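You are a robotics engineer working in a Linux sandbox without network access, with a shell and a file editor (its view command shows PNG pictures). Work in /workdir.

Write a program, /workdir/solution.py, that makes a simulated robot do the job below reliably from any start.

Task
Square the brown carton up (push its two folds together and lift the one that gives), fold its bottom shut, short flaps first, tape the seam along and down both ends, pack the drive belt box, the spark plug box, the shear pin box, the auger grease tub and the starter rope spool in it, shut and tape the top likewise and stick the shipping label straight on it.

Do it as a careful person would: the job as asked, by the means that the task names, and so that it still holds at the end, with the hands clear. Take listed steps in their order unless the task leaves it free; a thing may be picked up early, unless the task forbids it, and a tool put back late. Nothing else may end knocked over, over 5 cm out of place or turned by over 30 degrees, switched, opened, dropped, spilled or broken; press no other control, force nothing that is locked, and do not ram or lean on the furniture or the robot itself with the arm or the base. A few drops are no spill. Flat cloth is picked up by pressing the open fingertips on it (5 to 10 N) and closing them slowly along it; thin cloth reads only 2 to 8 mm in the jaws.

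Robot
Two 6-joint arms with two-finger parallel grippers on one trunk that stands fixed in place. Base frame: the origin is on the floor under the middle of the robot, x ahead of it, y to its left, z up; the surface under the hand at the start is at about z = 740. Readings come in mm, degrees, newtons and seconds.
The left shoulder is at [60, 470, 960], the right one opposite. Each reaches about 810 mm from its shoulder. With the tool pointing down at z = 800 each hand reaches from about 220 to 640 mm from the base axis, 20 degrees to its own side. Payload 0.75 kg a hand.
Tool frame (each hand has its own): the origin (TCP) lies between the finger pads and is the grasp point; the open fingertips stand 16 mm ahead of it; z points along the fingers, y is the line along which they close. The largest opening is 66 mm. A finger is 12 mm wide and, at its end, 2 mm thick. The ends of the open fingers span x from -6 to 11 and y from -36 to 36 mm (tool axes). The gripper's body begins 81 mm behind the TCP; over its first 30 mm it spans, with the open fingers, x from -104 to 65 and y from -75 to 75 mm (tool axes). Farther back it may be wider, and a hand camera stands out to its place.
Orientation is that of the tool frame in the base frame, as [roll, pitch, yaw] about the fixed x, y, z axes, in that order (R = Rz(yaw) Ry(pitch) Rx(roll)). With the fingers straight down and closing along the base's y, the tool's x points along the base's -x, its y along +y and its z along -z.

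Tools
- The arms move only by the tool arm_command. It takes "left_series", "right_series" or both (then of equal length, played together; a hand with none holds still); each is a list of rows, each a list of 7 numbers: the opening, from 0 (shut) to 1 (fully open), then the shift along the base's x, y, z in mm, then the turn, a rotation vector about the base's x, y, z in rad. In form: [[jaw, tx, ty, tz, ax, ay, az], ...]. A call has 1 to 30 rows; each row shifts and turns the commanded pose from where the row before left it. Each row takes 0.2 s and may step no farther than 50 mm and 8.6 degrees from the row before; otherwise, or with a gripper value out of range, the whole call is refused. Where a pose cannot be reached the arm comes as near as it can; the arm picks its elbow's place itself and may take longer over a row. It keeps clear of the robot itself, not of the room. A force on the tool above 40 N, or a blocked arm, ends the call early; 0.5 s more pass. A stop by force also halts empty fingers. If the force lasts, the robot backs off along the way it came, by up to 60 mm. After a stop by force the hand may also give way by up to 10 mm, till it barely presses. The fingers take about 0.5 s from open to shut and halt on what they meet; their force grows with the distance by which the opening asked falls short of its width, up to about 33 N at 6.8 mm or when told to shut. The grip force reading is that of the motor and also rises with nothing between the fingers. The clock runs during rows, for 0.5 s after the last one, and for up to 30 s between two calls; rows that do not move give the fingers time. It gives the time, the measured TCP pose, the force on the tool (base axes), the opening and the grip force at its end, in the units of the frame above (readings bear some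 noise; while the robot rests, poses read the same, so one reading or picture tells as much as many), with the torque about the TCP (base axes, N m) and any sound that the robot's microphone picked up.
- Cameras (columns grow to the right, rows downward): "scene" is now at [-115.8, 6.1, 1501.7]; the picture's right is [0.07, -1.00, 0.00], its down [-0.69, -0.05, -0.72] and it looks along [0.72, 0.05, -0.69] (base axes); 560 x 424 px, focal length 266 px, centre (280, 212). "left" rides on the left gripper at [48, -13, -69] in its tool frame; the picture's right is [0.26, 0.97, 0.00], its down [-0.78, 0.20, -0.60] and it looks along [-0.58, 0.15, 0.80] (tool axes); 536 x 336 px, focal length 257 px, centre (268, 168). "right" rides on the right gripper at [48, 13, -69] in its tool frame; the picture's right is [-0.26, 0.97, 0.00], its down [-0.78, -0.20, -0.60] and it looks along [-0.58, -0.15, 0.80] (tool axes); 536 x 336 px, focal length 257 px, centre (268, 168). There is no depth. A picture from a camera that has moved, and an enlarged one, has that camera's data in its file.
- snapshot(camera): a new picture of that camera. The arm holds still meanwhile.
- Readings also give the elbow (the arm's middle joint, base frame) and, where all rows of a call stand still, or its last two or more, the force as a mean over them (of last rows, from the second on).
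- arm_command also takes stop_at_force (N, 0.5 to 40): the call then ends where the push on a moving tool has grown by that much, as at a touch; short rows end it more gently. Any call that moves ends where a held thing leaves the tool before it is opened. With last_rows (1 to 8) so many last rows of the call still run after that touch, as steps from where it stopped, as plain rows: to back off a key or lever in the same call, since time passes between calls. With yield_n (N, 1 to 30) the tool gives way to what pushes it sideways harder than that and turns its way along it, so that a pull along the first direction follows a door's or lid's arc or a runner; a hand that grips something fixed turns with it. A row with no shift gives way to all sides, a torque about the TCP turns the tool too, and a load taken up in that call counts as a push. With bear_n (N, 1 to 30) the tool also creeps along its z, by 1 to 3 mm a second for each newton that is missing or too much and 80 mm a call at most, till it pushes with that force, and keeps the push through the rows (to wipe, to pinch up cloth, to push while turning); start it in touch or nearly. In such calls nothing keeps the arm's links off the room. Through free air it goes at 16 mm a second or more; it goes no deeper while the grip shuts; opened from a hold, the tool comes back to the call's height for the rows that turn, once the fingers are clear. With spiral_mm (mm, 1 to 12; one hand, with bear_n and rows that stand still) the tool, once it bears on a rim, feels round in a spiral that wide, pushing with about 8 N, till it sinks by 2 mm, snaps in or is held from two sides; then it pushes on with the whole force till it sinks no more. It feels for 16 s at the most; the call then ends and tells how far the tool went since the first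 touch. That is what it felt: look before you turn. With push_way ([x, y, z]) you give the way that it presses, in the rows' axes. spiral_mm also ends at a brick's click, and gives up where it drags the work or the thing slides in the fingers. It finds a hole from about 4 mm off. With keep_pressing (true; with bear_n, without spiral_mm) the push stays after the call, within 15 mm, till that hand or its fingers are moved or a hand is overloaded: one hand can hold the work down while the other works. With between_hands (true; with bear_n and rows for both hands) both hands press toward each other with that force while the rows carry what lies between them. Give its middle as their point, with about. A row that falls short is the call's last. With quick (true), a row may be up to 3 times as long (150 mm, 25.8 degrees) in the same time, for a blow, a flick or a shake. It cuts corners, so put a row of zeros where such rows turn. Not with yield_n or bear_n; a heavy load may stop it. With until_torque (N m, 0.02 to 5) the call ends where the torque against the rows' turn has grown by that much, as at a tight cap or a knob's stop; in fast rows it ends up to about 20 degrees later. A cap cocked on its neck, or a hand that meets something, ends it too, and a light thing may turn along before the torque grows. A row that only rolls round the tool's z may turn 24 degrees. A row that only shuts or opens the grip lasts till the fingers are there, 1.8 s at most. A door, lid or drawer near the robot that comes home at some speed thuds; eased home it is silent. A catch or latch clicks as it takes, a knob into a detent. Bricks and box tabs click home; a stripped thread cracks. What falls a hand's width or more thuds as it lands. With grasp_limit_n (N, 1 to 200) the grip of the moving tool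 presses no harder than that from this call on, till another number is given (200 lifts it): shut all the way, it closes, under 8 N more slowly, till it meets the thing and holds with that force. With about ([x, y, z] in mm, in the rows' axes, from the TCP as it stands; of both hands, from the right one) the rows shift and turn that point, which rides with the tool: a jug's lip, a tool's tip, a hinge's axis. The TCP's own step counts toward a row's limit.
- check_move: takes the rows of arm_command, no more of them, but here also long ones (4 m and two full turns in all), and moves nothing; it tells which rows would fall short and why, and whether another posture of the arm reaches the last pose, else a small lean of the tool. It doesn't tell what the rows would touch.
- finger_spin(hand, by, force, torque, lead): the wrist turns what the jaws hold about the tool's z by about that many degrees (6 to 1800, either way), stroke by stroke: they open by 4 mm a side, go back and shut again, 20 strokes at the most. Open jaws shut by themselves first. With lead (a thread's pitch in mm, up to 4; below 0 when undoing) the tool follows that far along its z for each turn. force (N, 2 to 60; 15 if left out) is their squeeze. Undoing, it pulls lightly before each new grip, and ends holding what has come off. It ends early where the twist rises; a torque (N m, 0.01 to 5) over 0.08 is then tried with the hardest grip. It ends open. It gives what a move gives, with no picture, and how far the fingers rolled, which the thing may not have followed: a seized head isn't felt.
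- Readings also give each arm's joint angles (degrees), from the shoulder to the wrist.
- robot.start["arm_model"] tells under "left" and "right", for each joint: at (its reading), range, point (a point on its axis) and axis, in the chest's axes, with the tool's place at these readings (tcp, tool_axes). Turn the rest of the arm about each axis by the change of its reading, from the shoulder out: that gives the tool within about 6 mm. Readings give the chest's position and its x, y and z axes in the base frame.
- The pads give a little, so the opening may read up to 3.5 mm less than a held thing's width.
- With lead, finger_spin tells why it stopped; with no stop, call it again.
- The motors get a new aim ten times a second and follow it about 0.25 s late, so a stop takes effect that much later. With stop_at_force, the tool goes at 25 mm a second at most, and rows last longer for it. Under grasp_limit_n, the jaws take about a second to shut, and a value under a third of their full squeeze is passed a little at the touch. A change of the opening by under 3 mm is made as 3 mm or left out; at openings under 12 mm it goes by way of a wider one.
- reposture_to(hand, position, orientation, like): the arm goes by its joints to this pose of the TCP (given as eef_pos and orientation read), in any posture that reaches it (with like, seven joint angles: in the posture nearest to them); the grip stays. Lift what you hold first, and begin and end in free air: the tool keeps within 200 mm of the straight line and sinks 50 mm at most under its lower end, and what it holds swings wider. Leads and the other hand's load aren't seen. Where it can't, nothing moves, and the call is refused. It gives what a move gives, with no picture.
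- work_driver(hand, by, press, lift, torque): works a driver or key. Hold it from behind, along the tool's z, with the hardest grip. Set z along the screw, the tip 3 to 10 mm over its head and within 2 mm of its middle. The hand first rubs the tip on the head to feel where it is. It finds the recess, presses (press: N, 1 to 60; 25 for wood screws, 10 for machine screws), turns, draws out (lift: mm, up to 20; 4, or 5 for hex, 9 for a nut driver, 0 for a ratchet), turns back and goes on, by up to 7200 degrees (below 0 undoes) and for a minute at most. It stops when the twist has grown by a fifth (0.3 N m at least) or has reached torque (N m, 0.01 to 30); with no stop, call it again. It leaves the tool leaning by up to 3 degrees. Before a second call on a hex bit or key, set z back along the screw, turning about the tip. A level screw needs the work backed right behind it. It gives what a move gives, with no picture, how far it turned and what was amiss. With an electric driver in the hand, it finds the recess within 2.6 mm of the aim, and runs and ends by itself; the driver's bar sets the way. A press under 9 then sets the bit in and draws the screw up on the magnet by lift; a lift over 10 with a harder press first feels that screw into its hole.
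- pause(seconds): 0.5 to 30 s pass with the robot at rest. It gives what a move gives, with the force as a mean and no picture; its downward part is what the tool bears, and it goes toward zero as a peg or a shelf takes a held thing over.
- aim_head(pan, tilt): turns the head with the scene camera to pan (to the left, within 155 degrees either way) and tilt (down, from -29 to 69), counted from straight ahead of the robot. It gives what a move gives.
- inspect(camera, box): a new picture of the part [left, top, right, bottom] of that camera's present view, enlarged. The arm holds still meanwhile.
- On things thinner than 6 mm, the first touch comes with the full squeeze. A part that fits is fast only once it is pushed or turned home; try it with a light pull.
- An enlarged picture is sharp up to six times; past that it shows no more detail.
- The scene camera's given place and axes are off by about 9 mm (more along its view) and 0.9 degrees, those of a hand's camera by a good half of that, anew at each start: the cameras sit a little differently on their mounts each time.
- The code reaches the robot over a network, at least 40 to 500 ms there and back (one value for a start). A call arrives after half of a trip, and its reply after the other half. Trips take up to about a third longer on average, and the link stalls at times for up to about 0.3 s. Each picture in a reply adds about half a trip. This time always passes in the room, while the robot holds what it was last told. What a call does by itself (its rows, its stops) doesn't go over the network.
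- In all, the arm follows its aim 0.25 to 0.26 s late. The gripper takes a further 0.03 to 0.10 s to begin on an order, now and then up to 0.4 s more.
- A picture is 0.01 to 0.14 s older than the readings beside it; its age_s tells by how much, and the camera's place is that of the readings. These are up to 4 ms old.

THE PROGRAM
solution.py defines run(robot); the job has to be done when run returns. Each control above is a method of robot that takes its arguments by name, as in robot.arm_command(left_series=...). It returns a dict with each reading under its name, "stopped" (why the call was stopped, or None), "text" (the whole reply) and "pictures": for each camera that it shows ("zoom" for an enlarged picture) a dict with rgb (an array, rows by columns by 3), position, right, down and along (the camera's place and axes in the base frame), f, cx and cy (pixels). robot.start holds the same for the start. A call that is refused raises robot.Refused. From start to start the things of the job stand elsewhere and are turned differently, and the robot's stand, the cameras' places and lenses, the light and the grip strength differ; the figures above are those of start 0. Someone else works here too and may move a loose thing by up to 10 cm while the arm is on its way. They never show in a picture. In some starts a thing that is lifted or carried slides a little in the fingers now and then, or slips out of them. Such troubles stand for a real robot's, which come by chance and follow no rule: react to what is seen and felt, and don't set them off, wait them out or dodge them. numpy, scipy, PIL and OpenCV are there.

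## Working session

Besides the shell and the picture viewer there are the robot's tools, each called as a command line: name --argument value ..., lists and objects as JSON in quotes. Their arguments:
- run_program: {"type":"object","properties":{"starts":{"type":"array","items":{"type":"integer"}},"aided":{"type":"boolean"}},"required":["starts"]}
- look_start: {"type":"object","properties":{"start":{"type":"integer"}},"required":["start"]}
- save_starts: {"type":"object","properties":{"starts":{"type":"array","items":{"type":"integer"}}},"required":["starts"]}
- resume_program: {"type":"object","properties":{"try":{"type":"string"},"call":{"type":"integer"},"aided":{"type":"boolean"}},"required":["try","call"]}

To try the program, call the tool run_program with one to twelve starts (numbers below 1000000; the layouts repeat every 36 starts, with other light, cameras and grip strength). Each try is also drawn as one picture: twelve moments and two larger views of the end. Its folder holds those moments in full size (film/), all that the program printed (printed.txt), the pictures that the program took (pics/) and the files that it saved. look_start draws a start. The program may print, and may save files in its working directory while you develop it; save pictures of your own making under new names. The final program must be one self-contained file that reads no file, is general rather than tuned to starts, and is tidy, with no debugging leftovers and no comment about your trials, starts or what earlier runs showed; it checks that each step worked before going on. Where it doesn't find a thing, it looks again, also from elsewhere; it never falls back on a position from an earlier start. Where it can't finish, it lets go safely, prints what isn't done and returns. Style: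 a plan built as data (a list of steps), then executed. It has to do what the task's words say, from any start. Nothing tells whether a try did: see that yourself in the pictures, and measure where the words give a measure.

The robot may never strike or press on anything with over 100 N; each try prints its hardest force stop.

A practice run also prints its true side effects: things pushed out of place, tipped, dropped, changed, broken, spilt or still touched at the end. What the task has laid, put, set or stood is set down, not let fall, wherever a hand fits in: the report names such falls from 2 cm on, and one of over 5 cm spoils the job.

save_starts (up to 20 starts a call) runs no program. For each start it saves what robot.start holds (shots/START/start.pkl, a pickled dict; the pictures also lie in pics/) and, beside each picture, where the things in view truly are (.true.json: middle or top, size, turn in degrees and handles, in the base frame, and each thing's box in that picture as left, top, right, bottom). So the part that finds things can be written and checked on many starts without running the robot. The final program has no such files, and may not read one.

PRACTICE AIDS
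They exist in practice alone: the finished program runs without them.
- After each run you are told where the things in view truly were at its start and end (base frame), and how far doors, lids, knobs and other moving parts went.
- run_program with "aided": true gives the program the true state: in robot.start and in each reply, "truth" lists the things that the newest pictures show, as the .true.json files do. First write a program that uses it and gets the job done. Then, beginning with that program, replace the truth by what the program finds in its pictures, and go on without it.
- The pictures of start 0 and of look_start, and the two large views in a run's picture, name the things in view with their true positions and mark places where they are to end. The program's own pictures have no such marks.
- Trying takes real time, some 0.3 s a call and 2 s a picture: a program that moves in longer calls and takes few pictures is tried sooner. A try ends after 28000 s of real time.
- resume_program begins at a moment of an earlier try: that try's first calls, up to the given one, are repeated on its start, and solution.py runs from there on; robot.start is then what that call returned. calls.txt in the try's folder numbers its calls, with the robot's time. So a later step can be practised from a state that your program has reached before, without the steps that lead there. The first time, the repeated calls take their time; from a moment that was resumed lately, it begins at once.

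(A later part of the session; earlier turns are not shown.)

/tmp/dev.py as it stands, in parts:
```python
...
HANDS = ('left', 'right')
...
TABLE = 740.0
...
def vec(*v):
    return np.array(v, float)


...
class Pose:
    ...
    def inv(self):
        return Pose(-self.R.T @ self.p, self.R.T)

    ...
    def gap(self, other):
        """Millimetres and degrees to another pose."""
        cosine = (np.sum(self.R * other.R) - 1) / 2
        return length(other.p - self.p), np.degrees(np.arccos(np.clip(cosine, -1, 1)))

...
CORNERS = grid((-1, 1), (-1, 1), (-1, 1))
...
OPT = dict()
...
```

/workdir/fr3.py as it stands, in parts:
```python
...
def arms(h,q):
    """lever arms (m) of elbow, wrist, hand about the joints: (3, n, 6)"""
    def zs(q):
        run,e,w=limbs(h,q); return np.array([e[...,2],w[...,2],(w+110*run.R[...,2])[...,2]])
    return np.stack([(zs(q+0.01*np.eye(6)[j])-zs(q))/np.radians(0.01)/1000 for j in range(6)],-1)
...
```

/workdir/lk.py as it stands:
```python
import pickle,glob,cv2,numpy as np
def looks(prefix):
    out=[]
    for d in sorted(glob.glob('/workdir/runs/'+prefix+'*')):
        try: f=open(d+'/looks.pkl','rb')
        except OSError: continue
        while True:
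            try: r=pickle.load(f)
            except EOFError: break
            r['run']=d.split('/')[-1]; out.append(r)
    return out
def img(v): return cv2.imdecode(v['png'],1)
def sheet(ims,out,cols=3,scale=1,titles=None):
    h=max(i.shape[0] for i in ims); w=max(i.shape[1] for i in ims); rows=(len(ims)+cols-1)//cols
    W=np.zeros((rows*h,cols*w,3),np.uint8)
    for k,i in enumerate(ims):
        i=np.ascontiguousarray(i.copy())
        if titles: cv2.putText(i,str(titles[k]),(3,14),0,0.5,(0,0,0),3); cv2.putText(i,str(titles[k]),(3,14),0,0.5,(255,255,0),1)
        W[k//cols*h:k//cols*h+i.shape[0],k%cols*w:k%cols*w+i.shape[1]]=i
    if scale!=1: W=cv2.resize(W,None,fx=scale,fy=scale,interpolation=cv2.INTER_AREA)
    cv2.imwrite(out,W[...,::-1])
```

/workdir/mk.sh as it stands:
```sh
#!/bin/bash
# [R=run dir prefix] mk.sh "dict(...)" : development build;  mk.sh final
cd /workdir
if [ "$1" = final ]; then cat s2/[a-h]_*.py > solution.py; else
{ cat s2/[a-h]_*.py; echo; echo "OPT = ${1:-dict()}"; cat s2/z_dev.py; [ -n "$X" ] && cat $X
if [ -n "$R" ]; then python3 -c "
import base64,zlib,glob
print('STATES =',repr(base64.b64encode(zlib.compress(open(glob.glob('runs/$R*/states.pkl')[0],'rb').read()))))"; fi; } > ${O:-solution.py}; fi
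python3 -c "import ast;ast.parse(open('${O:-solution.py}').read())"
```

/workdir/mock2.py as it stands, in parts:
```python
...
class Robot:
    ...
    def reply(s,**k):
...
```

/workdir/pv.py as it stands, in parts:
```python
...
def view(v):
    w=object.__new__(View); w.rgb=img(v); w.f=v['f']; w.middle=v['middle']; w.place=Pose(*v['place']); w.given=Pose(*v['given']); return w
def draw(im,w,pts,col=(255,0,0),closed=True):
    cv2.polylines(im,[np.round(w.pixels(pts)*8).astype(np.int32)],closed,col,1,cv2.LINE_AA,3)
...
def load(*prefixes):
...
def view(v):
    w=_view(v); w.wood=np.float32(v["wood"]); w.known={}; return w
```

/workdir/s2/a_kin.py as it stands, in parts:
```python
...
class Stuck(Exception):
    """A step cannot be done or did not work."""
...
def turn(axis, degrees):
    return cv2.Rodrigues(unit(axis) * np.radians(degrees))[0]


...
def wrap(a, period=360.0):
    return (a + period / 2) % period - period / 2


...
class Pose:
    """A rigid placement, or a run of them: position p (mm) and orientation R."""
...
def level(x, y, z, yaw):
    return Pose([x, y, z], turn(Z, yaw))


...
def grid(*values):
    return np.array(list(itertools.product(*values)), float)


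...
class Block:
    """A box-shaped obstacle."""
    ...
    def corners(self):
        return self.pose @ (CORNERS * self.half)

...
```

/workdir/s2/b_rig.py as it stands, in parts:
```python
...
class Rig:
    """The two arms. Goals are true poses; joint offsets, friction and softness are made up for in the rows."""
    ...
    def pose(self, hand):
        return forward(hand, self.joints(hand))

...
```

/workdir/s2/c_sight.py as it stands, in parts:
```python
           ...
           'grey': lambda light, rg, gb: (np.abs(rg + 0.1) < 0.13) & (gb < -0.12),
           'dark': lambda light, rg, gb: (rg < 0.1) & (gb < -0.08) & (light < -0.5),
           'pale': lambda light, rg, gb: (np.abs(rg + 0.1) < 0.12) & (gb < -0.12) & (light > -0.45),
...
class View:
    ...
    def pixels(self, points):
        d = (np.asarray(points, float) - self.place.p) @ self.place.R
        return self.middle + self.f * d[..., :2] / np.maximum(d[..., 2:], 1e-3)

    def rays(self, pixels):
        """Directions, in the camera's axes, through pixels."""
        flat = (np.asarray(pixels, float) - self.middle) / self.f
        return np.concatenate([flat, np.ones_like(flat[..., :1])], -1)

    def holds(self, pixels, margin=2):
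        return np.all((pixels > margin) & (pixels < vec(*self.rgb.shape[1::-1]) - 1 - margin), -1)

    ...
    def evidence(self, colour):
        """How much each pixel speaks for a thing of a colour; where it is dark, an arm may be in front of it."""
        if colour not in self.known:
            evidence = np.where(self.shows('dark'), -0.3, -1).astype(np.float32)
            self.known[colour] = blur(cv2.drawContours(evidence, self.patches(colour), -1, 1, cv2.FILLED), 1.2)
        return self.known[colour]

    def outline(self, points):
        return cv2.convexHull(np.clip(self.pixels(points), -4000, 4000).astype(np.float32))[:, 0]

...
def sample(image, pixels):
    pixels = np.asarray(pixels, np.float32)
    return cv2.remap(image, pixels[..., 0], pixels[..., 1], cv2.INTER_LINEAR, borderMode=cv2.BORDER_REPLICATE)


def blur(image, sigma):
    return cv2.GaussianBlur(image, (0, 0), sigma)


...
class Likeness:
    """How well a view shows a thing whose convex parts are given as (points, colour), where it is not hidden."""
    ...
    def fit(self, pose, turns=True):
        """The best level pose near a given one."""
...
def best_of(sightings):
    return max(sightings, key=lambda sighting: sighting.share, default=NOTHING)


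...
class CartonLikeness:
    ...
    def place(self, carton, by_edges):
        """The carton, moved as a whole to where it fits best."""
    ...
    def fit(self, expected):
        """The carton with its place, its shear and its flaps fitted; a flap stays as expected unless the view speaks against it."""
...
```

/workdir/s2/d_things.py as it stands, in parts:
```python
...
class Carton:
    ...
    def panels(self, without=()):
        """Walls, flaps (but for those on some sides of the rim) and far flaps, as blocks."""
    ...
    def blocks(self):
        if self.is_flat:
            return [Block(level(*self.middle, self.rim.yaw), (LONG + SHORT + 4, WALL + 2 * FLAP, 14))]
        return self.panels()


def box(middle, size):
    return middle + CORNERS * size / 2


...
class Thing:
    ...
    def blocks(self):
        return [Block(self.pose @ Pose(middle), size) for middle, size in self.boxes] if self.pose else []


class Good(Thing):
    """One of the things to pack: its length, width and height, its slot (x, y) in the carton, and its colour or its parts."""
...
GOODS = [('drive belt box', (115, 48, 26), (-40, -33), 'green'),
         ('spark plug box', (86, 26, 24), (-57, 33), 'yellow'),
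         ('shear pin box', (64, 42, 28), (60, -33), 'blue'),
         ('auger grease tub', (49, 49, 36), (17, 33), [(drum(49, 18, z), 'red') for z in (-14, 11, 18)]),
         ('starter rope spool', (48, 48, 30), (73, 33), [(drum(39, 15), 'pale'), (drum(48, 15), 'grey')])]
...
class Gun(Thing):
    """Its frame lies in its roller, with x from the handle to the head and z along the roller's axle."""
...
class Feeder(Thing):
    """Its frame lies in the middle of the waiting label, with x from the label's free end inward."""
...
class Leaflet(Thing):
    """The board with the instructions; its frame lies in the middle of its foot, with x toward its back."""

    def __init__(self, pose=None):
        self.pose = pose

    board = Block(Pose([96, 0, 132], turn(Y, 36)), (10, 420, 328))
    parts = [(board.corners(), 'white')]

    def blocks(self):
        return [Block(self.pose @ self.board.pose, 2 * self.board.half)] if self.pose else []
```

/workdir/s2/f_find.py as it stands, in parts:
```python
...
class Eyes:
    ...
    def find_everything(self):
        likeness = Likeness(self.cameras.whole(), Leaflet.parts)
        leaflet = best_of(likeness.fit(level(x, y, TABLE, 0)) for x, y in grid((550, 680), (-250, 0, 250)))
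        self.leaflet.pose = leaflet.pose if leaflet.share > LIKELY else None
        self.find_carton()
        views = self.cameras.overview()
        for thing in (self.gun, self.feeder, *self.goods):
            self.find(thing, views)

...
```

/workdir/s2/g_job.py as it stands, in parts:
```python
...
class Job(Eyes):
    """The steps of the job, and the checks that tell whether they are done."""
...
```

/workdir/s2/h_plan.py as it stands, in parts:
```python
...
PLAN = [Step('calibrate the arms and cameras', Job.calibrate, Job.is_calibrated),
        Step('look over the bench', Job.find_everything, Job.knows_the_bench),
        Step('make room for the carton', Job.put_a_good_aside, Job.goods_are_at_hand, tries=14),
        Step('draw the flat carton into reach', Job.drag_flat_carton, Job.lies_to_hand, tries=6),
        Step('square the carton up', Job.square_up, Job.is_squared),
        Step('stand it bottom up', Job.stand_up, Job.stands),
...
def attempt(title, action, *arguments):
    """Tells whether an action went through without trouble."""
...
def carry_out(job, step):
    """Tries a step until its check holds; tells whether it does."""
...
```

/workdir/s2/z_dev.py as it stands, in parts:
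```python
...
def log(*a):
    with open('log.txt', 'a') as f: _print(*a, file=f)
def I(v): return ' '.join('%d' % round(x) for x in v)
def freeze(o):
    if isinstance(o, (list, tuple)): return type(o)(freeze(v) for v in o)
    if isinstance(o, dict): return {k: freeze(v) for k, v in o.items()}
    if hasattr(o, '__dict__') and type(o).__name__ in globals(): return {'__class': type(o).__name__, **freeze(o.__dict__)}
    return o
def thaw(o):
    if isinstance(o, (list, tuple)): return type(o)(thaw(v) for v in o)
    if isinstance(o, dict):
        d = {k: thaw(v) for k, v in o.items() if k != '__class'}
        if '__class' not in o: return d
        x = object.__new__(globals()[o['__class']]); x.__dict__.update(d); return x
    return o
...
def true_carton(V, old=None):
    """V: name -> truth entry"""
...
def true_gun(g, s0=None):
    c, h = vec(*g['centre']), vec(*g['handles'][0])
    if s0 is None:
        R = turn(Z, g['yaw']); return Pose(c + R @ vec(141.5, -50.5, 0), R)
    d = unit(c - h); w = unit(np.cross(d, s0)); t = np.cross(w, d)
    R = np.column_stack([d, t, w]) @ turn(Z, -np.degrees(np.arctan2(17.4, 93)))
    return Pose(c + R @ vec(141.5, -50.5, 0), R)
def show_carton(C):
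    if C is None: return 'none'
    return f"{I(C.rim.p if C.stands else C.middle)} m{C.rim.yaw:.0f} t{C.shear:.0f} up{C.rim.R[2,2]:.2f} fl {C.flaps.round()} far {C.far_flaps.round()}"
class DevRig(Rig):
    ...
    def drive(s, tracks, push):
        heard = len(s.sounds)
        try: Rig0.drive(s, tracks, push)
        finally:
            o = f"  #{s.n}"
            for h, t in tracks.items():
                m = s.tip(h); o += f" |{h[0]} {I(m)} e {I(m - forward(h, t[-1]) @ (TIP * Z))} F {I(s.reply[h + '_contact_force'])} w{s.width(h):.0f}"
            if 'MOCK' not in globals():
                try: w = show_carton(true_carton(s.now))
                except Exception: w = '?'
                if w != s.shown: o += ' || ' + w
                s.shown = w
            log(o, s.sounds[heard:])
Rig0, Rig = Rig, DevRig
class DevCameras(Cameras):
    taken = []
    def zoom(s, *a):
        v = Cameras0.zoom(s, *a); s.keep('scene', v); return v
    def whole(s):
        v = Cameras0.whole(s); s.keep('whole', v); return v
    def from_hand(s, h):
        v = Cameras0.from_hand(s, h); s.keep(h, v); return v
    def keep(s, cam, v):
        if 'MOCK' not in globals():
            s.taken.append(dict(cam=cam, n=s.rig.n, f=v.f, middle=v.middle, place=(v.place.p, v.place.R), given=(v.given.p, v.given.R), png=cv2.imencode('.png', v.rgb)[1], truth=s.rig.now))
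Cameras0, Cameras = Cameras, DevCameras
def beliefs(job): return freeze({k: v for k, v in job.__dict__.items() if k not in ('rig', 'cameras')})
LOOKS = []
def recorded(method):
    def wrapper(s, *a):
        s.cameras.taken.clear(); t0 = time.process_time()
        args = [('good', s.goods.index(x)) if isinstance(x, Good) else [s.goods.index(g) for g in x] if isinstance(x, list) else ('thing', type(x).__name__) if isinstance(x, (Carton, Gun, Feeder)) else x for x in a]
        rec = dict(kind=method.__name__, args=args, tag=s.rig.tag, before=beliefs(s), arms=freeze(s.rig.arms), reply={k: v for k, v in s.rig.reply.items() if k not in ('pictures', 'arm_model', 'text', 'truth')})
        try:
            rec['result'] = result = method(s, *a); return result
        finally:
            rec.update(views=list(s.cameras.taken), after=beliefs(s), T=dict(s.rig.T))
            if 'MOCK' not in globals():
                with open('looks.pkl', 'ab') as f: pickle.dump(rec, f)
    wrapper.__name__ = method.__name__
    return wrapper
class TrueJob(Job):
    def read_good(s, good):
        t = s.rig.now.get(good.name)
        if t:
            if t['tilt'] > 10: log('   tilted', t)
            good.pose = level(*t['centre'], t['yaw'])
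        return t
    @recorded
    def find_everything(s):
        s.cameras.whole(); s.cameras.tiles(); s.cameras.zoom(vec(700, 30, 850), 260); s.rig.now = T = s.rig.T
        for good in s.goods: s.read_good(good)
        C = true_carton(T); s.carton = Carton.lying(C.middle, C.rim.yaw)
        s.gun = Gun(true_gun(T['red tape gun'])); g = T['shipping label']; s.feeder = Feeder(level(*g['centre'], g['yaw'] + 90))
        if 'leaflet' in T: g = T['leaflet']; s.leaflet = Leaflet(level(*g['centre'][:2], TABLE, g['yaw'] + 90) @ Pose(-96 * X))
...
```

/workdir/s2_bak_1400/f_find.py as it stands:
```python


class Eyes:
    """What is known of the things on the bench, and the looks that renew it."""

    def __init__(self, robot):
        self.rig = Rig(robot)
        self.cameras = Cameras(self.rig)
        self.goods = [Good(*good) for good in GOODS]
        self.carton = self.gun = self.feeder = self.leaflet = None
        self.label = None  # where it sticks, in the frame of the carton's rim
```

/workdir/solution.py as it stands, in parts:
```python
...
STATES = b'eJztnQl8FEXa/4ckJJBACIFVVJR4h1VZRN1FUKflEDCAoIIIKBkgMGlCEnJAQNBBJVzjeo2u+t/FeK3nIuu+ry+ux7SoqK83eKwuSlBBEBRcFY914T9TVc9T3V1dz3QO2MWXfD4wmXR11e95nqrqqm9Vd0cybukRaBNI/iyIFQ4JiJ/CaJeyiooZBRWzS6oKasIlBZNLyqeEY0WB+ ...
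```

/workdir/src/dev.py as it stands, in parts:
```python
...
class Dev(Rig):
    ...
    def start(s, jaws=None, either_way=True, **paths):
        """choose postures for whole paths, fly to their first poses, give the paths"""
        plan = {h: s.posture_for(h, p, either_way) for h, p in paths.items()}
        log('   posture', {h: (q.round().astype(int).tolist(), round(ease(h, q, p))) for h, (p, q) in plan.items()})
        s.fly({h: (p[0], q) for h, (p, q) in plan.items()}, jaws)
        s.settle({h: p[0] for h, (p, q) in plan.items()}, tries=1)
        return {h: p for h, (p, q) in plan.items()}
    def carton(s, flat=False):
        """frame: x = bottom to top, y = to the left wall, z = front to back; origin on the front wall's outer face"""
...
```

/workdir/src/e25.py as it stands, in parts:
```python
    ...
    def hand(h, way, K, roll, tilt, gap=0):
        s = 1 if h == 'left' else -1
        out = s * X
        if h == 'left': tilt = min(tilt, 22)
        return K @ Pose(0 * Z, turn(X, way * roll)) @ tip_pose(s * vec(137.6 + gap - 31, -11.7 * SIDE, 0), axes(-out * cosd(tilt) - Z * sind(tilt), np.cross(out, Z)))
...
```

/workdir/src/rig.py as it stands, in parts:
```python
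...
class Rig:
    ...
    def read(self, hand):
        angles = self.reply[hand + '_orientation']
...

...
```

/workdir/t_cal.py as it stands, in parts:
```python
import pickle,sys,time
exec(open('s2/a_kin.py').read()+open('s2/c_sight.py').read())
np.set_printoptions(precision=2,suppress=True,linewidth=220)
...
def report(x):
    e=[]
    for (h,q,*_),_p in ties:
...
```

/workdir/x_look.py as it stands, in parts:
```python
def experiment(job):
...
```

```bash
cd /workdir; cp s2/z_dev.py old/z_dev_truejob.py; python3 - <<'EOF'
src=open('s2/z_dev.py').read()
head=src[:src.index("class DevCameras(Cameras):")]
head=head.replace("""    if hasattr(o, '__dict__') and type(o).__name__ in globals(): return""","""    if isinstance(o, View): return {'__class': 'View', **freeze({k: o.__dict__[k] for k in ('f', 'middle', 'place', 'given', 'wood')})}
    if hasattr(o, '__dict__') and type(o).__name__ in globals(): return""")
head=head.replace("if isinstance(o, (list, tuple)): return type(o)(freeze(v) for v in o)","if isinstance(o, Sighting): o = tuple(o)\n    if isinstance(o, (list, tuple)): return type(o)(freeze(v) for v in o)")
head=head.replace("if 'MOCK' not in globals():\n                try: w = show_carton","if 'MOCK' not in globals() and s.now:\n                try: w = show_carton")
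tail='''class DevCameras(Cameras):
    taken = []
    def zoom(s, *a):
        v = Cameras0.zoom(s, *a); s.keep('scene', v); return v
    def whole(s):
        v = Cameras0.whole(s); s.keep('whole', v); return v
    def from_hand(s, h):
        v = Cameras0.from_hand(s, h); s.keep(h, v); return v
    def keep(s, cam, v):
        if 'MOCK' not in globals():
            s.taken.append(dict(cam=cam, n=s.rig.n, f=v.f, middle=v.middle, wood=v.wood, place=(v.place.p, v.place.R), given=(v.given.p, v.given.R), png=cv2.imencode('.png', v.rgb, [cv2.IMWRITE_PNG_COMPRESSION, 1])[1], truth=s.rig.now))
Cameras0, Cameras = Cameras, DevCameras
def beliefs(job): return freeze({k: v for k, v in job.__dict__.items() if k not in ('rig', 'cameras')})
DEPTH = [0]
def record(name, report=None):
    method = getattr(Job, name)
    def wrapper(s, *a):
        t0 = time.process_time(); DEPTH[0] += 1; result = 'STUCK'
        args = [('good', s.goods.index(x)) if isinstance(x, Good) else len(x) if isinstance(x, list) else ('thing', type(x).__name__) if isinstance(x, (Carton, Thing)) else x for x in a]
        rec = dict(kind=name, args=args, tag=s.rig.tag, before=beliefs(s), arms=freeze(s.rig.arms), reply={k: v for k, v in s.rig.reply.items() if k not in ('pictures', 'arm_model', 'text', 'truth')})
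        try:
            result = method(s, *a); return result
        finally:
            DEPTH[0] -= 1
            try:
                if report: log(f'   {name} #{s.rig.n} {time.process_time() - t0:.1f}s', 'STUCK' * (result is 'STUCK'), report(s, result, rec, *a))
            except Exception: log('   report failed', name, traceback.format_exc()[-200:])
            if not DEPTH[0] and 'MOCK' not in globals():
                rec.update(views=list(s.cameras.taken), after=beliefs(s), T=dict(s.rig.T), result=freeze(result), scene_error=s.cameras.scene_error, wood=s.cameras.wood); s.cameras.taken.clear()
                with open('looks.pkl', 'ab') as f: pickle.dump(rec, f)
    wrapper.__name__ = name
    setattr(Job, name, wrapper); PLAN[:] = [p._replace(do=wrapper) if p.do is method else p for p in PLAN]
def true_pose(s, thing):
    t = s.rig.T.get({'tape gun': 'red tape gun', 'label': 'shipping label'}.get(thing.name, thing.name))
    return t and (true_gun(t) if thing is s.gun else level(*t['centre'], t['yaw'] + 90 * (thing is s.feeder)))
def show_thing(s, thing):
    P, T = thing.pose, true_pose(s, thing)
    return f"{thing.name} {P and I([*P.p, P.yaw])}" + (f" err {I([*(P.p - T.p), wrap(P.yaw - T.yaw, 180) * (len(thing.yaws) > 1)])}" if P and T else '')
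SHARES = []
def noting(cls, name):
    method = getattr(cls, name)
    def wrapper(s, *a):
        r = method(s, *a); SHARES.append(r.share if isinstance(r, Sighting) else r); return r
    setattr(cls, name, wrapper)
noting(Eyes, 'sight'); noting(Eyes, 'fit_carton')
def shares():
    o = 'q ' + ' '.join('%.2f' % q for q in SHARES); SHARES.clear(); return o
def report_carton(s, result, rec):
    T = true_carton(s.rig.now); E = thaw(rec['before']['carton'])
    return f"{shares()} {show_carton(s.carton).split(' far')[0]} | expected {show_carton(E).split(' far')[0]}" + (f" | true {show_carton(T).split(' far')[0]}" if T else '')
def report_grip(s, result, rec):
    g = s.gun.grip; o = f"{g.p} droop {np.degrees(np.arcsin(g.R[0, 2])):.0f}"
    if 'red tape gun' in s.rig.now:
        P = s.rig.pose('right'); T = true_gun(s.rig.now['red tape gun'], -P.R[:, 1]); o += f" roller err {I((P @ g.inv()).p - T.p)}"
    return o
def install():
    record('calibrate', lambda s, *a: f"{[a.offset for a in s.rig.arms.values()]} {s.cameras.scene_error} wood {[np.round(100 * w) for w in s.cameras.wood.values()]}")
    record('find_everything', lambda s, *a: f"leaflet {s.leaflet.pose and I([*s.leaflet.pose.p, s.leaflet.pose.yaw])} true {s.rig.T.get('leaflet', {}).get('centre')}")
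    record('find_goods')
    record('find', lambda s, result, rec, thing, *a: f"{shares()} {show_thing(s, thing)} {'PACKED' * bool(getattr(thing, 'packed', 0))}")
    record('find_carton', report_carton)
    record('check_place', lambda s, result, rec, thing, hand: f"{type(thing).__name__} {'' if thing is s.carton else show_thing(s, thing)} {'' if result is 'STUCK' or result.gap(Pose(0 * Z))[1] < 1e-3 else 'SHIFTED'}")
    record('find_gun_in_hand', report_grip)
    record('tape_lies', lambda s, result, *a: result)
    record('label_waits', lambda s, result, *a: result)
    record('find_label', lambda s, result, *a: f"{result and I([*result.p, result.yaw])} true {s.rig.now.get('shipping label')}")
def run(robot):
    if not DEPTH[1:]: install(); DEPTH.append(1)
    job = Job(robot); first = 0; states = {}; t0 = time.time()
    if 'STATES' in globals():
        S = pickle.loads(zlib.decompress(base64.b64decode(STATES))); t = min(S, key=lambda t: abs(t - robot.start['clock']))
        first, job.rig.n, b, arms, (job.cameras.scene_error, job.cameras.wood), job.rig.T, scene = S[t]; job.__dict__.update(thaw(b)); job.rig.arms = thaw(arms); log('resumed', t, robot.start['clock'])
        first = [p.title for p in PLAN].index(first[0], max(0, first[1] - 4)); states = {k: v for k, v in S.items() if k < t}
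        job.cameras.scene = thaw(scene); job.cameras.scene.rgb = np.zeros((424, 560, 3), np.uint8)
    try:
        for i, step in list(enumerate(PLAN))[first:]:
            if step.title == OPT.get('until'):
                if 'experiment' in globals(): experiment(job)
                break
            job.rig.tag = step.title; log(f"== {i} {step.title} #{job.rig.n} t{job.rig.reply['clock']:.0f} real {time.time() - t0:.0f}")
            states[job.rig.reply['clock']] = ((step.title, i), job.rig.n, beliefs(job), freeze(job.rig.arms), (job.cameras.scene_error, job.cameras.wood), dict(job.rig.T), freeze(job.cameras.scene))
            if not carry_out(job, step): print('NOT DONE', step.title); attempt('let go', job.let_go); break
        else: print('ALL DONE')
    except Exception:
        e = traceback.format_exc(); log(e); print('CRASH in', job.rig.tag, e[-300:])
    finally:
        pickle.dump(states, open('states.pkl', 'wb')); pickle.dump(job.rig.hist, open('hist.pkl', 'wb')); log(f"end #{job.rig.n} t{job.rig.reply['clock']:.0f} real {time.time() - t0:.0f}")
_print = print
def print(*a): _print(*a); log('PRINT', *a)
'''.replace("result is 'STUCK'","isinstance(result, str)")
open('s2/z_dev.py','w').write(head+tail)
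EOF
python3 -c "
from pv import *
L=load('079','082','083')
from collections import Counter
print(Counter((r['kind'],tuple(v['cam'] for v in r['views'])) for r in L))
"
```

```text
Counter({('find_carton', ('scene',)): 126, ('has_moved', ('scene',)): 107, ('find_goods', ('scene',)): 60, ('has_moved', ('left', 'scene')): 51, ('find_goods', ()): 38, ('peek', ('scene',)): 25, ('find_tape', ('scene',)): 14, ('find_gun', ('scene',)): 12, ('has_moved', ('right', 'scene')): 9, ('find_everything', ('whole', 'scene', 'scene', 'scene', 'scene', 'scene', 'scene', 'scene', 'scene', 'scene')): 8, ('find_gun_in_hand', ('right', 'scene')): 8, ('find_label', ('scene',)): 4, ('find_feeder', ('scene',)): 2, ('label_is_in_hand', ('right', 'scene')): 2})
```

```bash
cd /workdir; cat >> pv.py <<'EOF'
def mosaic(views,whole,point,radius):
    """a zoom made up from recorded views of the scene camera"""
    size=vec(560,424); half=np.clip(whole.f*radius/((point-whole.place.p)@whole.place.R[:,2]),35,200)*size/size[1]
    mid=np.clip(whole.pixels(point),half,size-half); k=280/half[0]
    w=object.__new__(View); w.f=whole.f*k; w.middle=(whole.middle-(mid-half)+.5)*k-.5; w.place=whole.place; w.given=whole.given; w.wood=whole.wood; w.known={}
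    px=np.moveaxis(np.indices((560,424)),0,-1).transpose(1,0,2); pts=w.place@(w.rays(px)*1000)
    w.rgb=sample(whole.rgb,whole.pixels(pts))
    for v in views:
        p=v.pixels(pts); ok=v.holds(p); w.rgb[ok]=sample(blur(v.rgb,0.5*v.f/w.f),p)[ok]
    return w
class FakeRig:
    def __init__(s,r): s.arms=thaw(r['arms']); s.reply=r['reply']
    read_joints=Rig.read_joints; joints=Rig.joints; pose=Rig.pose; width=Rig.width
    def travel(s,*a): raise Stuck('fake')
def fake_eyes(r,fresh=False):
    e=object.__new__(Job); V=[view(v) for v in r['views']]; e.V=V
    e.rig=FakeRig(r); e.cameras=type('C',(),{})(); e.goods=[Good(*g) for g in GOODS]; e.gun,e.feeder,e.leaflet=Gun(),Feeder(),Leaflet(); e.carton=None
    scene=[w for w,v in zip(V,r['views']) if v['cam']=='scene']; whole=[w for w,v in zip(V,r['views']) if v['cam']=='whole']; hand=[w for w,v in zip(V,r['views']) if v['cam'] in HANDS]
    e.cameras.from_hand=lambda h:hand[0]
    if whole:
        e.cameras.whole=lambda:whole[0]; e.cameras.zoom=lambda p,rad:mosaic(scene[:8],whole[0],p,rad); e.cameras.overview=lambda:[e.cameras.zoom(vec(430,y,TABLE),230) for y in (400,0,-400)]
    else: e.cameras.zoom=lambda p,rad:scene[0]; e.cameras.overview=lambda:scene; e.cameras.whole=lambda:scene[0]
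    if not fresh:
        B=thaw(r['before']); e.carton=B['carton']
        for a,b in zip((*e.goods,e.gun,e.feeder,e.leaflet),(*B['goods'],B['gun'],B['feeder'],B['leaflet'])):
            if b: a.__dict__.update({k:v for k,v in b.__dict__.items() if k in('pose','grip','packed','taken_at')})
    return e
def paint(w,e,carton=True):
    im=w.rgb.copy()
    if e.carton and carton:
        for b in e.carton.panels(): draw(im,w,b.pose@(vec(1,0,1)*b.half*np.array([[1,0,1],[1,0,-1],[-1,0,-1],[-1,0,1]])),(0,255,255))
    for t in (*e.goods,e.gun,e.feeder,e.leaflet):
        if t.pose:
            for pts,_ in t.parts: cv2.polylines(im,[np.int32(w.outline(t.pose@pts))],True,(255,0,255),1)
    return im
EOF
cat > /tmp/t1.py <<'EOF'
from pv import *
import time
L=[r for r in load('079','082') if r['kind']=='find_everything']
ims=[]
for r in L:
    e=fake_eyes(r,True); t0=time.time(); SHARES.clear()
    try: e.find_everything()
    except Stuck as x: print('STUCK',x)
    B=thaw(r['after']); e.rig.T=r['T']
    print(r['run'],'%.1fs'%(time.time()-t0),shares()); print('  ',show_carton(e.carton),'|',show_carton(B['carton'])[:30],'| leaflet',e.leaflet.pose and I([*e.leaflet.pose.p,e.leaflet.pose.yaw]),B['leaflet'] and I([*B['leaflet'].pose.p,B['leaflet'].pose.yaw]))
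    print('  ',[show_thing(e,t) for t in (e.gun,e.feeder,*e.goods)])
    ims.append(paint(e.V[0],e))
sheet(ims,'/tmp/a.png',3)
EOF
cp /tmp/t1.py t1.py; python3 t1.py
```

```text
079_start12 4.0s q 0.55 -0.61 -1.00 0.94 0.13 0.34 1.02 0.96 0.62 -1.00 0.86 0.86 -1.00 0.63 0.88 -1.00 0.64 -1.00 -1.00 0.95 0.95 -1.00
   456 -87 746 m-7 t2 up0.00 fl [0. 0. 0. 0.] far [0. 0. 0. 0.] | 452 -89 746 m-7 t2 up0.00 fl [ | leaflet 712 -12 740 0 693 -15 740 0
   ['tape gun 577 -488 769 11 err 5 4 0 1', 'label 567 -323 815 0 err 2 2 0 0', 'drive belt box 616 329 753 156 err 2 4 0 0', 'spark plug box 327 187 752 154 err 2 2 0 0', 'shear pin box 420 112 754 86 err 3 3 0 0', 'auger grease tub 420 406 758 0 err 0 2 0 0', 'starter rope spool 387 261 755 0 err 0 2 0 0']
STUCK fake
079_start18 4.5s q 0.57 -1.00 0.00 0.94 0.12 -1.00 1.01 0.95 0.22 -1.00 0.75 0.74 -1.00 -1.00 0.42 -1.00 -1.00 0.42 -1.00
   441 -85 746 m98 t2 up0.00 fl [0. 0. 0. 0.] far [0. 0. 0. 0.] | 442 -85 746 m98 t2 up0.00 fl [ | leaflet 674 -77 740 0 656 -76 740 0
   ['tape gun 611 -609 769 -11 err -3 -4 0 -1', 'label 567 -380 815 2 err 0 0 0 0', 'drive belt box 269 301 753 99 err -2 -1 0 0', 'spark plug box 480 263 752 9 err -3 1 0 2', 'shear pin box None', 'auger grease tub None', 'starter rope spool None']
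079_start22 3.7s q 0.57 -1.00 -0.51 0.90 0.34 0.73 1.00 0.97 0.97 -1.00 0.85 -1.00 -1.00 0.89 0.89 -1.00 -1.00 0.82 -1.00 0.95 -1.00 -1.00
   369 -4 746 m90 t2 up0.00 fl [0. 0. 0. 0.] far [0. 0. 0. 0.] | 370 -5 746 m90 t2 up0.00 fl [0 | leaflet 1000 -250 740 0 643 35 740 0
   ['tape gun 522 -434 769 12 err 0 7 0 2', 'label 514 -274 815 0 err -1 1 0 0', 'drive belt box 561 141 753 6 err -1 2 0 0', 'spark plug box 372 417 752 114 err -2 0 0 1', 'shear pin box 586 271 754 24 err -1 1 0 -1', 'auger grease tub 537 35 758 0 err -3 1 0 0', 'starter rope spool 285 378 755 0 err -4 -1 0 0']
079_start3 4.0s q 0.58 -0.33 -0.37 0.94 -1.00 -1.00 1.00 0.98 -1.00 -1.00 0.86 0.86 -1.00 0.88 0.89 -1.00 0.90 0.90 -1.00 0.93 0.62 0.10
   395 -59 746 m102 t2 up0.00 fl [0. 0. 0. 0.] far [0. 0. 0. 0.] | 398 -63 746 m102 t2 up0.00 fl  | leaflet 767 -146 740 0 623 -131 740 5
   ['tape gun 514 -553 769 -4 err 1 6 0 2', 'label 449 -311 815 10 err -2 5 0 0', 'drive belt box 298 389 753 144 err -8 3 0 0', 'spark plug box 311 228 752 172 err -6 4 0 1', 'shear pin box 588 252 754 141 err -6 7 0 1', 'auger grease tub 416 198 758 0 err -8 4 0 0', 'starter rope spool 434 296 755 0 err -9 4 0 0']
082_start12 4.3s q 0.55 -0.61 -1.00 0.94 0.12 0.34 1.02 0.96 0.62 -1.00 0.86 0.86 -1.00 0.62 0.88 -1.00 0.64 -1.00 -1.00 0.94 0.95 -1.00
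   456 -87 746 m-7 t2 up0.00 fl [0. 0. 0. 0.] far [0. 0. 0. 0.] | 452 -89 746 m-7 t2 up0.00 fl [ | leaflet 715 -12 740 0 693 -15 740 0
   ['tape gun 578 -488 769 11 err 6 3 0 1', 'label 571 -324 815 0 err 6 1 0 0', 'drive belt box 616 328 753 156 err 2 3 0 0', 'spark plug box 328 187 752 154 err 3 2 0 0', 'shear pin box 420 111 754 86 err 3 2 0 0', 'auger grease tub 420 406 758 0 err 0 2 0 0', 'starter rope spool 387 260 755 0 err 0 1 0 0']
082_start22 4.4s q 0.57 -1.00 -0.52 0.93 0.34 0.73 1.00 0.97 0.97 -1.00 0.84 -1.00 -1.00 0.88 0.89 -1.00 -1.00 0.81 -1.00 0.94 -1.00 -1.00
   369 -4 746 m90 t2 up0.00 fl [0. 0. 0. 0.] far [0. 0. 0. 0.] | 370 -5 746 m90 t2 up0.00 fl [0 | leaflet 1006 -238 740 0 643 35 740 0
   ['tape gun 522 -437 769 11 err 0 4 0 1', 'label 515 -274 815 -1 err 0 1 0 -1', 'drive belt box 561 141 753 6 err -1 2 0 0', 'spark plug box 372 417 752 112 err -2 0 0 -1', 'shear pin box 585 271 754 24 err -2 1 0 -1', 'auger grease tub 537 35 758 0 err -3 1 0 0', 'starter rope spool 285 378 755 0 err -4 -1 0 0']
082_start30 4.1s q 0.58 -0.01 -0.58 0.93 -1.00 0.21 1.00 0.85 0.95 -1.00 0.86 0.73 -1.00 0.79 -1.00 -1.00 0.70 0.70 -1.00 0.92 0.92 0.79
   424 -188 746 m92 t2 up0.00 fl [0. 0. 0. 0.] far [0. 0. 0. 0.] | 422 -187 746 m92 t2 up0.00 fl  | leaflet 941 -60 740 0 743 -65 740 0
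   ['tape gun 623 -541 769 10 err 1 1 0 0', 'label 616 -376 815 -2 err 1 -1 0 -2', 'drive belt box 328 132 753 114 err 5 0 0 -1', 'spark plug box 317 251 752 124 err 5 0 0 0', 'shear pin box 439 339 754 83 err 5 -2 0 0', 'auger grease tub 427 121 758 0 err 3 -1 0 0', 'starter rope spool 531 212 755 0 err 3 -2 0 0']
082_start5 4.6s q 0.57 0.04 -0.35 0.95 0.27 -1.00 1.01 0.85 -1.00 -1.00 0.69 0.68 -1.00 0.89 0.89 -1.00 0.51 0.86 -1.00 0.94 0.95 -1.00
   364 -110 746 m86 t2 up0.00 fl [0. 0. 0. 0.] far [0. 0. 0. 0.] | 363 -111 746 m87 t2 up0.00 fl  | leaflet 684 -48 740 2 659 -41 740 -2
   ['tape gun 607 -608 769 0 err 0 -1 0 0', 'label 436 -359 815 -9 err 0 1 0 0', 'drive belt box 349 362 753 58 err 3 0 0 1', 'spark plug box 333 211 752 45 err 5 1 0 -4', 'shear pin box 418 137 754 81 err 1 1 0 0', 'auger grease tub 585 109 758 0 err -2 -1 0 0', 'starter rope spool 230 235 755 0 err 0 1 0 0']
```

View /tmp/a.png

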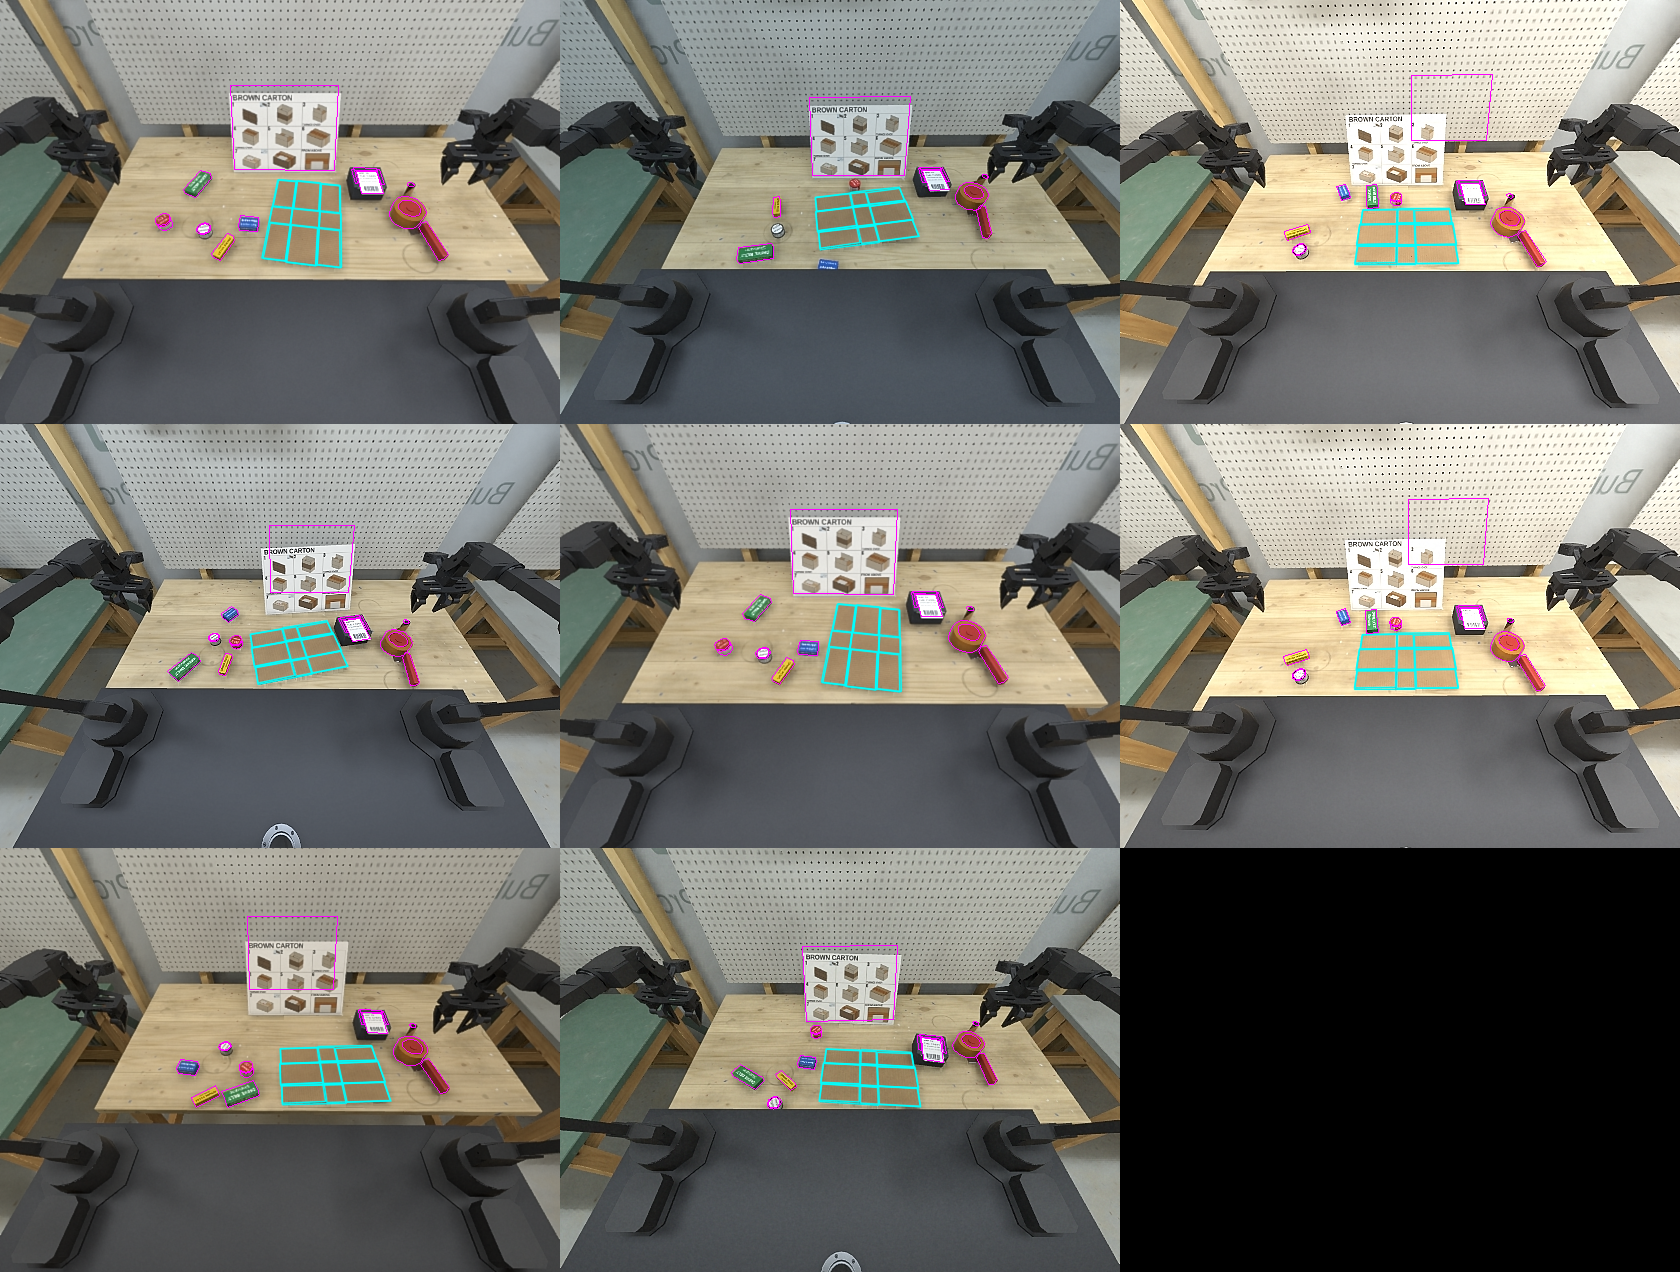

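```bash
cd /workdir; python3 - <<'EOF'
import re
def sub(f,a,b):
    s=open(f).read(); assert s.count(a)==1,(f,a,s.count(a)); open(f,'w').write(s.replace(a,b))
sub('s2/d_things.py',"""    parts = [(board.corners(), 'white')]
""","""    parts = [(box(0, vec(0, 420, 0)) + np.maximum(CORNERS[:, 2:], 0) * vec(44, 0, 60), 'white'), (box(-15 * X, vec(30, 420, 0)), 'wood')]
""")
sub('s2/c_sight.py',"""           'dark': lambda""","""           'wood': lambda light, rg, gb: (np.abs(rg) < 0.1) & (np.abs(gb) < 0.12),
           'dark': lambda""")
sub('s2/f_find.py',"""        leaflet = best_of(likeness.fit(level(x, y, TABLE, 0)) for x, y in grid((550, 680), (-250, 0, 250)))
""","""        leaflet = likeness.fit(max((level(x, y, TABLE, 0) for x, y in grid(range(480, 840, 20), range(-400, 401, 50))), key=likeness.total))
""")
EOF
cat > /tmp/t2.py <<'EOF'
from pv import *
import time
L=[r for r in load('077','078','079','082') if r['kind']=='find_everything']
ims=[]
for r in L:
    e=fake_eyes(r,True); t0=time.time(); SHARES.clear()
    likeness = Likeness(e.cameras.whole(), Leaflet.parts)
    leaflet = likeness.fit(max((level(x, y, TABLE, 0) for x, y in grid(range(480, 840, 20), range(-400, 401, 50))), key=likeness.total))
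    e.leaflet.pose=leaflet.pose; B=thaw(r['after'])
    print(r['run'],'%.1fs'%(time.time()-t0),round(leaflet.share,2),I([*e.leaflet.pose.p,e.leaflet.pose.yaw]),B['leaflet'] and I([*B['leaflet'].pose.p,B['leaflet'].pose.yaw]))
    im=paint(e.V[0],e); cv2.polylines(im,[np.int32(e.V[0].outline(e.leaflet.blocks()[0].corners()))],True,(0,255,0),1); ims.append(im[60:260,140:420])
sheet(ims,'/tmp/a.png',5)
EOF
cp /tmp/t2.py t2.py; python3 t2.py
```

```text
077_start22 0.2s 0.91 656 40 740 0 643 35 740 0
078_start0 0.2s 0.98 720 26 740 0 None
078_start1 0.2s 0.96 705 -59 740 2 None
078_start2 0.2s 0.95 666 130 740 0 None
078_start3 0.2s 0.94 612 -136 740 7 None
078_start4 0.2s 0.9 700 -60 740 0 None
078_start5 0.2s 0.99 694 -48 740 0 None
079_start12 0.2s 0.98 706 -14 740 2 693 -15 740 0
079_start18 0.2s 0.93 728 -77 740 0 656 -76 740 0
079_start22 0.2s 0.93 654 38 740 0 643 35 740 0
079_start3 0.2s 0.77 748 -130 740 0 623 -131 740 5
082_start12 0.2s 0.97 706 -14 740 1 693 -15 740 0
082_start22 0.2s 0.89 646 37 740 0 643 35 740 0
082_start30 0.2s 0.97 760 -69 740 0 743 -65 740 0
082_start5 0.2s 1.0 670 -44 740 0 659 -41 740 -2
```

View /tmp/a.png

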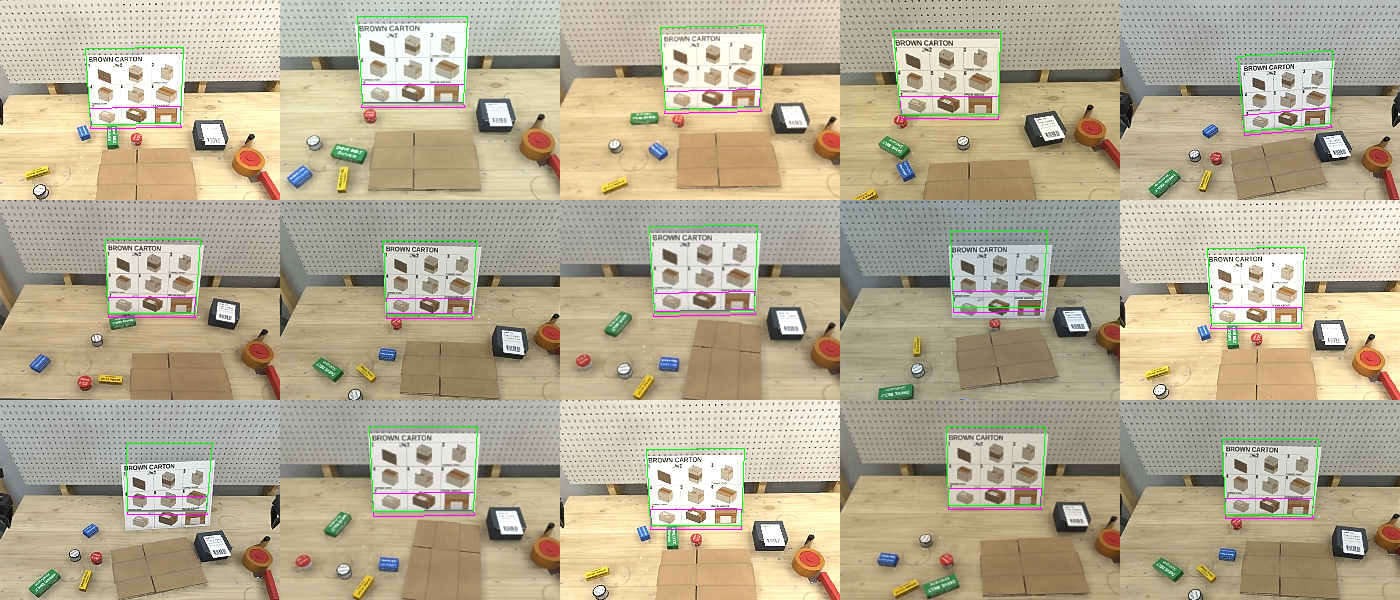

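```bash
cd /workdir; cat > ed.py <<'EOF'
def sub(f,a,b):
    f=f if '/' in f or f.endswith('.py') else __import__('glob').glob(f'/workdir/s2/{f}_*.py')[0]
    s=open(f).read(); assert s.count(a)==1,(f,a,s.count(a)); open(f,'w').write(s.replace(a,b))
EOF
python3 - <<'EOF'
from ed import sub
sub('c',"""           'wood': lambda light, rg, gb: (np.abs(rg) < 0.1) & (np.abs(gb) < 0.12),
""","")
sub('c',"""        if colour not in self.known:
""","""        if colour.startswith('not '):
            return -self.evidence(colour[4:])
        if colour not in self.known:
""")
sub('d',"""    board = Block(Pose([96, 0, 132], turn(Y, 36)), (10, 420, 328))
    parts = [(box(0, vec(0, 420, 0)) + np.maximum(CORNERS[:, 2:], 0) * vec(44, 0, 60), 'white'), (box(-15 * X, vec(30, 420, 0)), 'wood')]
""","""    board = Block(Pose([66, 0, 132], turn(Y, 27)), (10, 420, 297))
    parts = [(board.pose @ box(-115 * Z, vec(0, 420, 67)), 'white'), (box(-20 * X, vec(40, 420, 0)), 'not white')]
""")
EOF
python3 t2.py
```

```text
077_start22 0.1s 0.93 648 38 740 0 643 35 740 0
078_start0 0.1s 0.95 714 25 740 0 None
078_start1 0.1s 0.92 705 -56 740 2 None
078_start2 0.1s 0.92 660 132 740 0 None
078_start3 0.2s 0.87 609 -132 740 5 None
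078_start4 0.1s 0.95 700 -60 740 0 None
078_start5 0.1s 0.93 681 -50 740 0 None
079_start12 0.1s 0.96 700 -13 740 0 693 -15 740 0
079_start18 0.1s 0.94 659 -76 740 0 656 -76 740 0
079_start22 0.2s 0.93 652 37 740 0 643 35 740 0
079_start3 0.1s 0.65 624 -124 740 4 623 -131 740 5
082_start12 0.1s 0.96 707 -13 740 0 693 -15 740 0
082_start22 0.2s 0.92 644 38 740 0 643 35 740 0
082_start30 0.1s 0.95 758 -69 740 0 743 -65 740 0
082_start5 0.2s 0.93 666 -44 740 0 659 -41 740 -2
```

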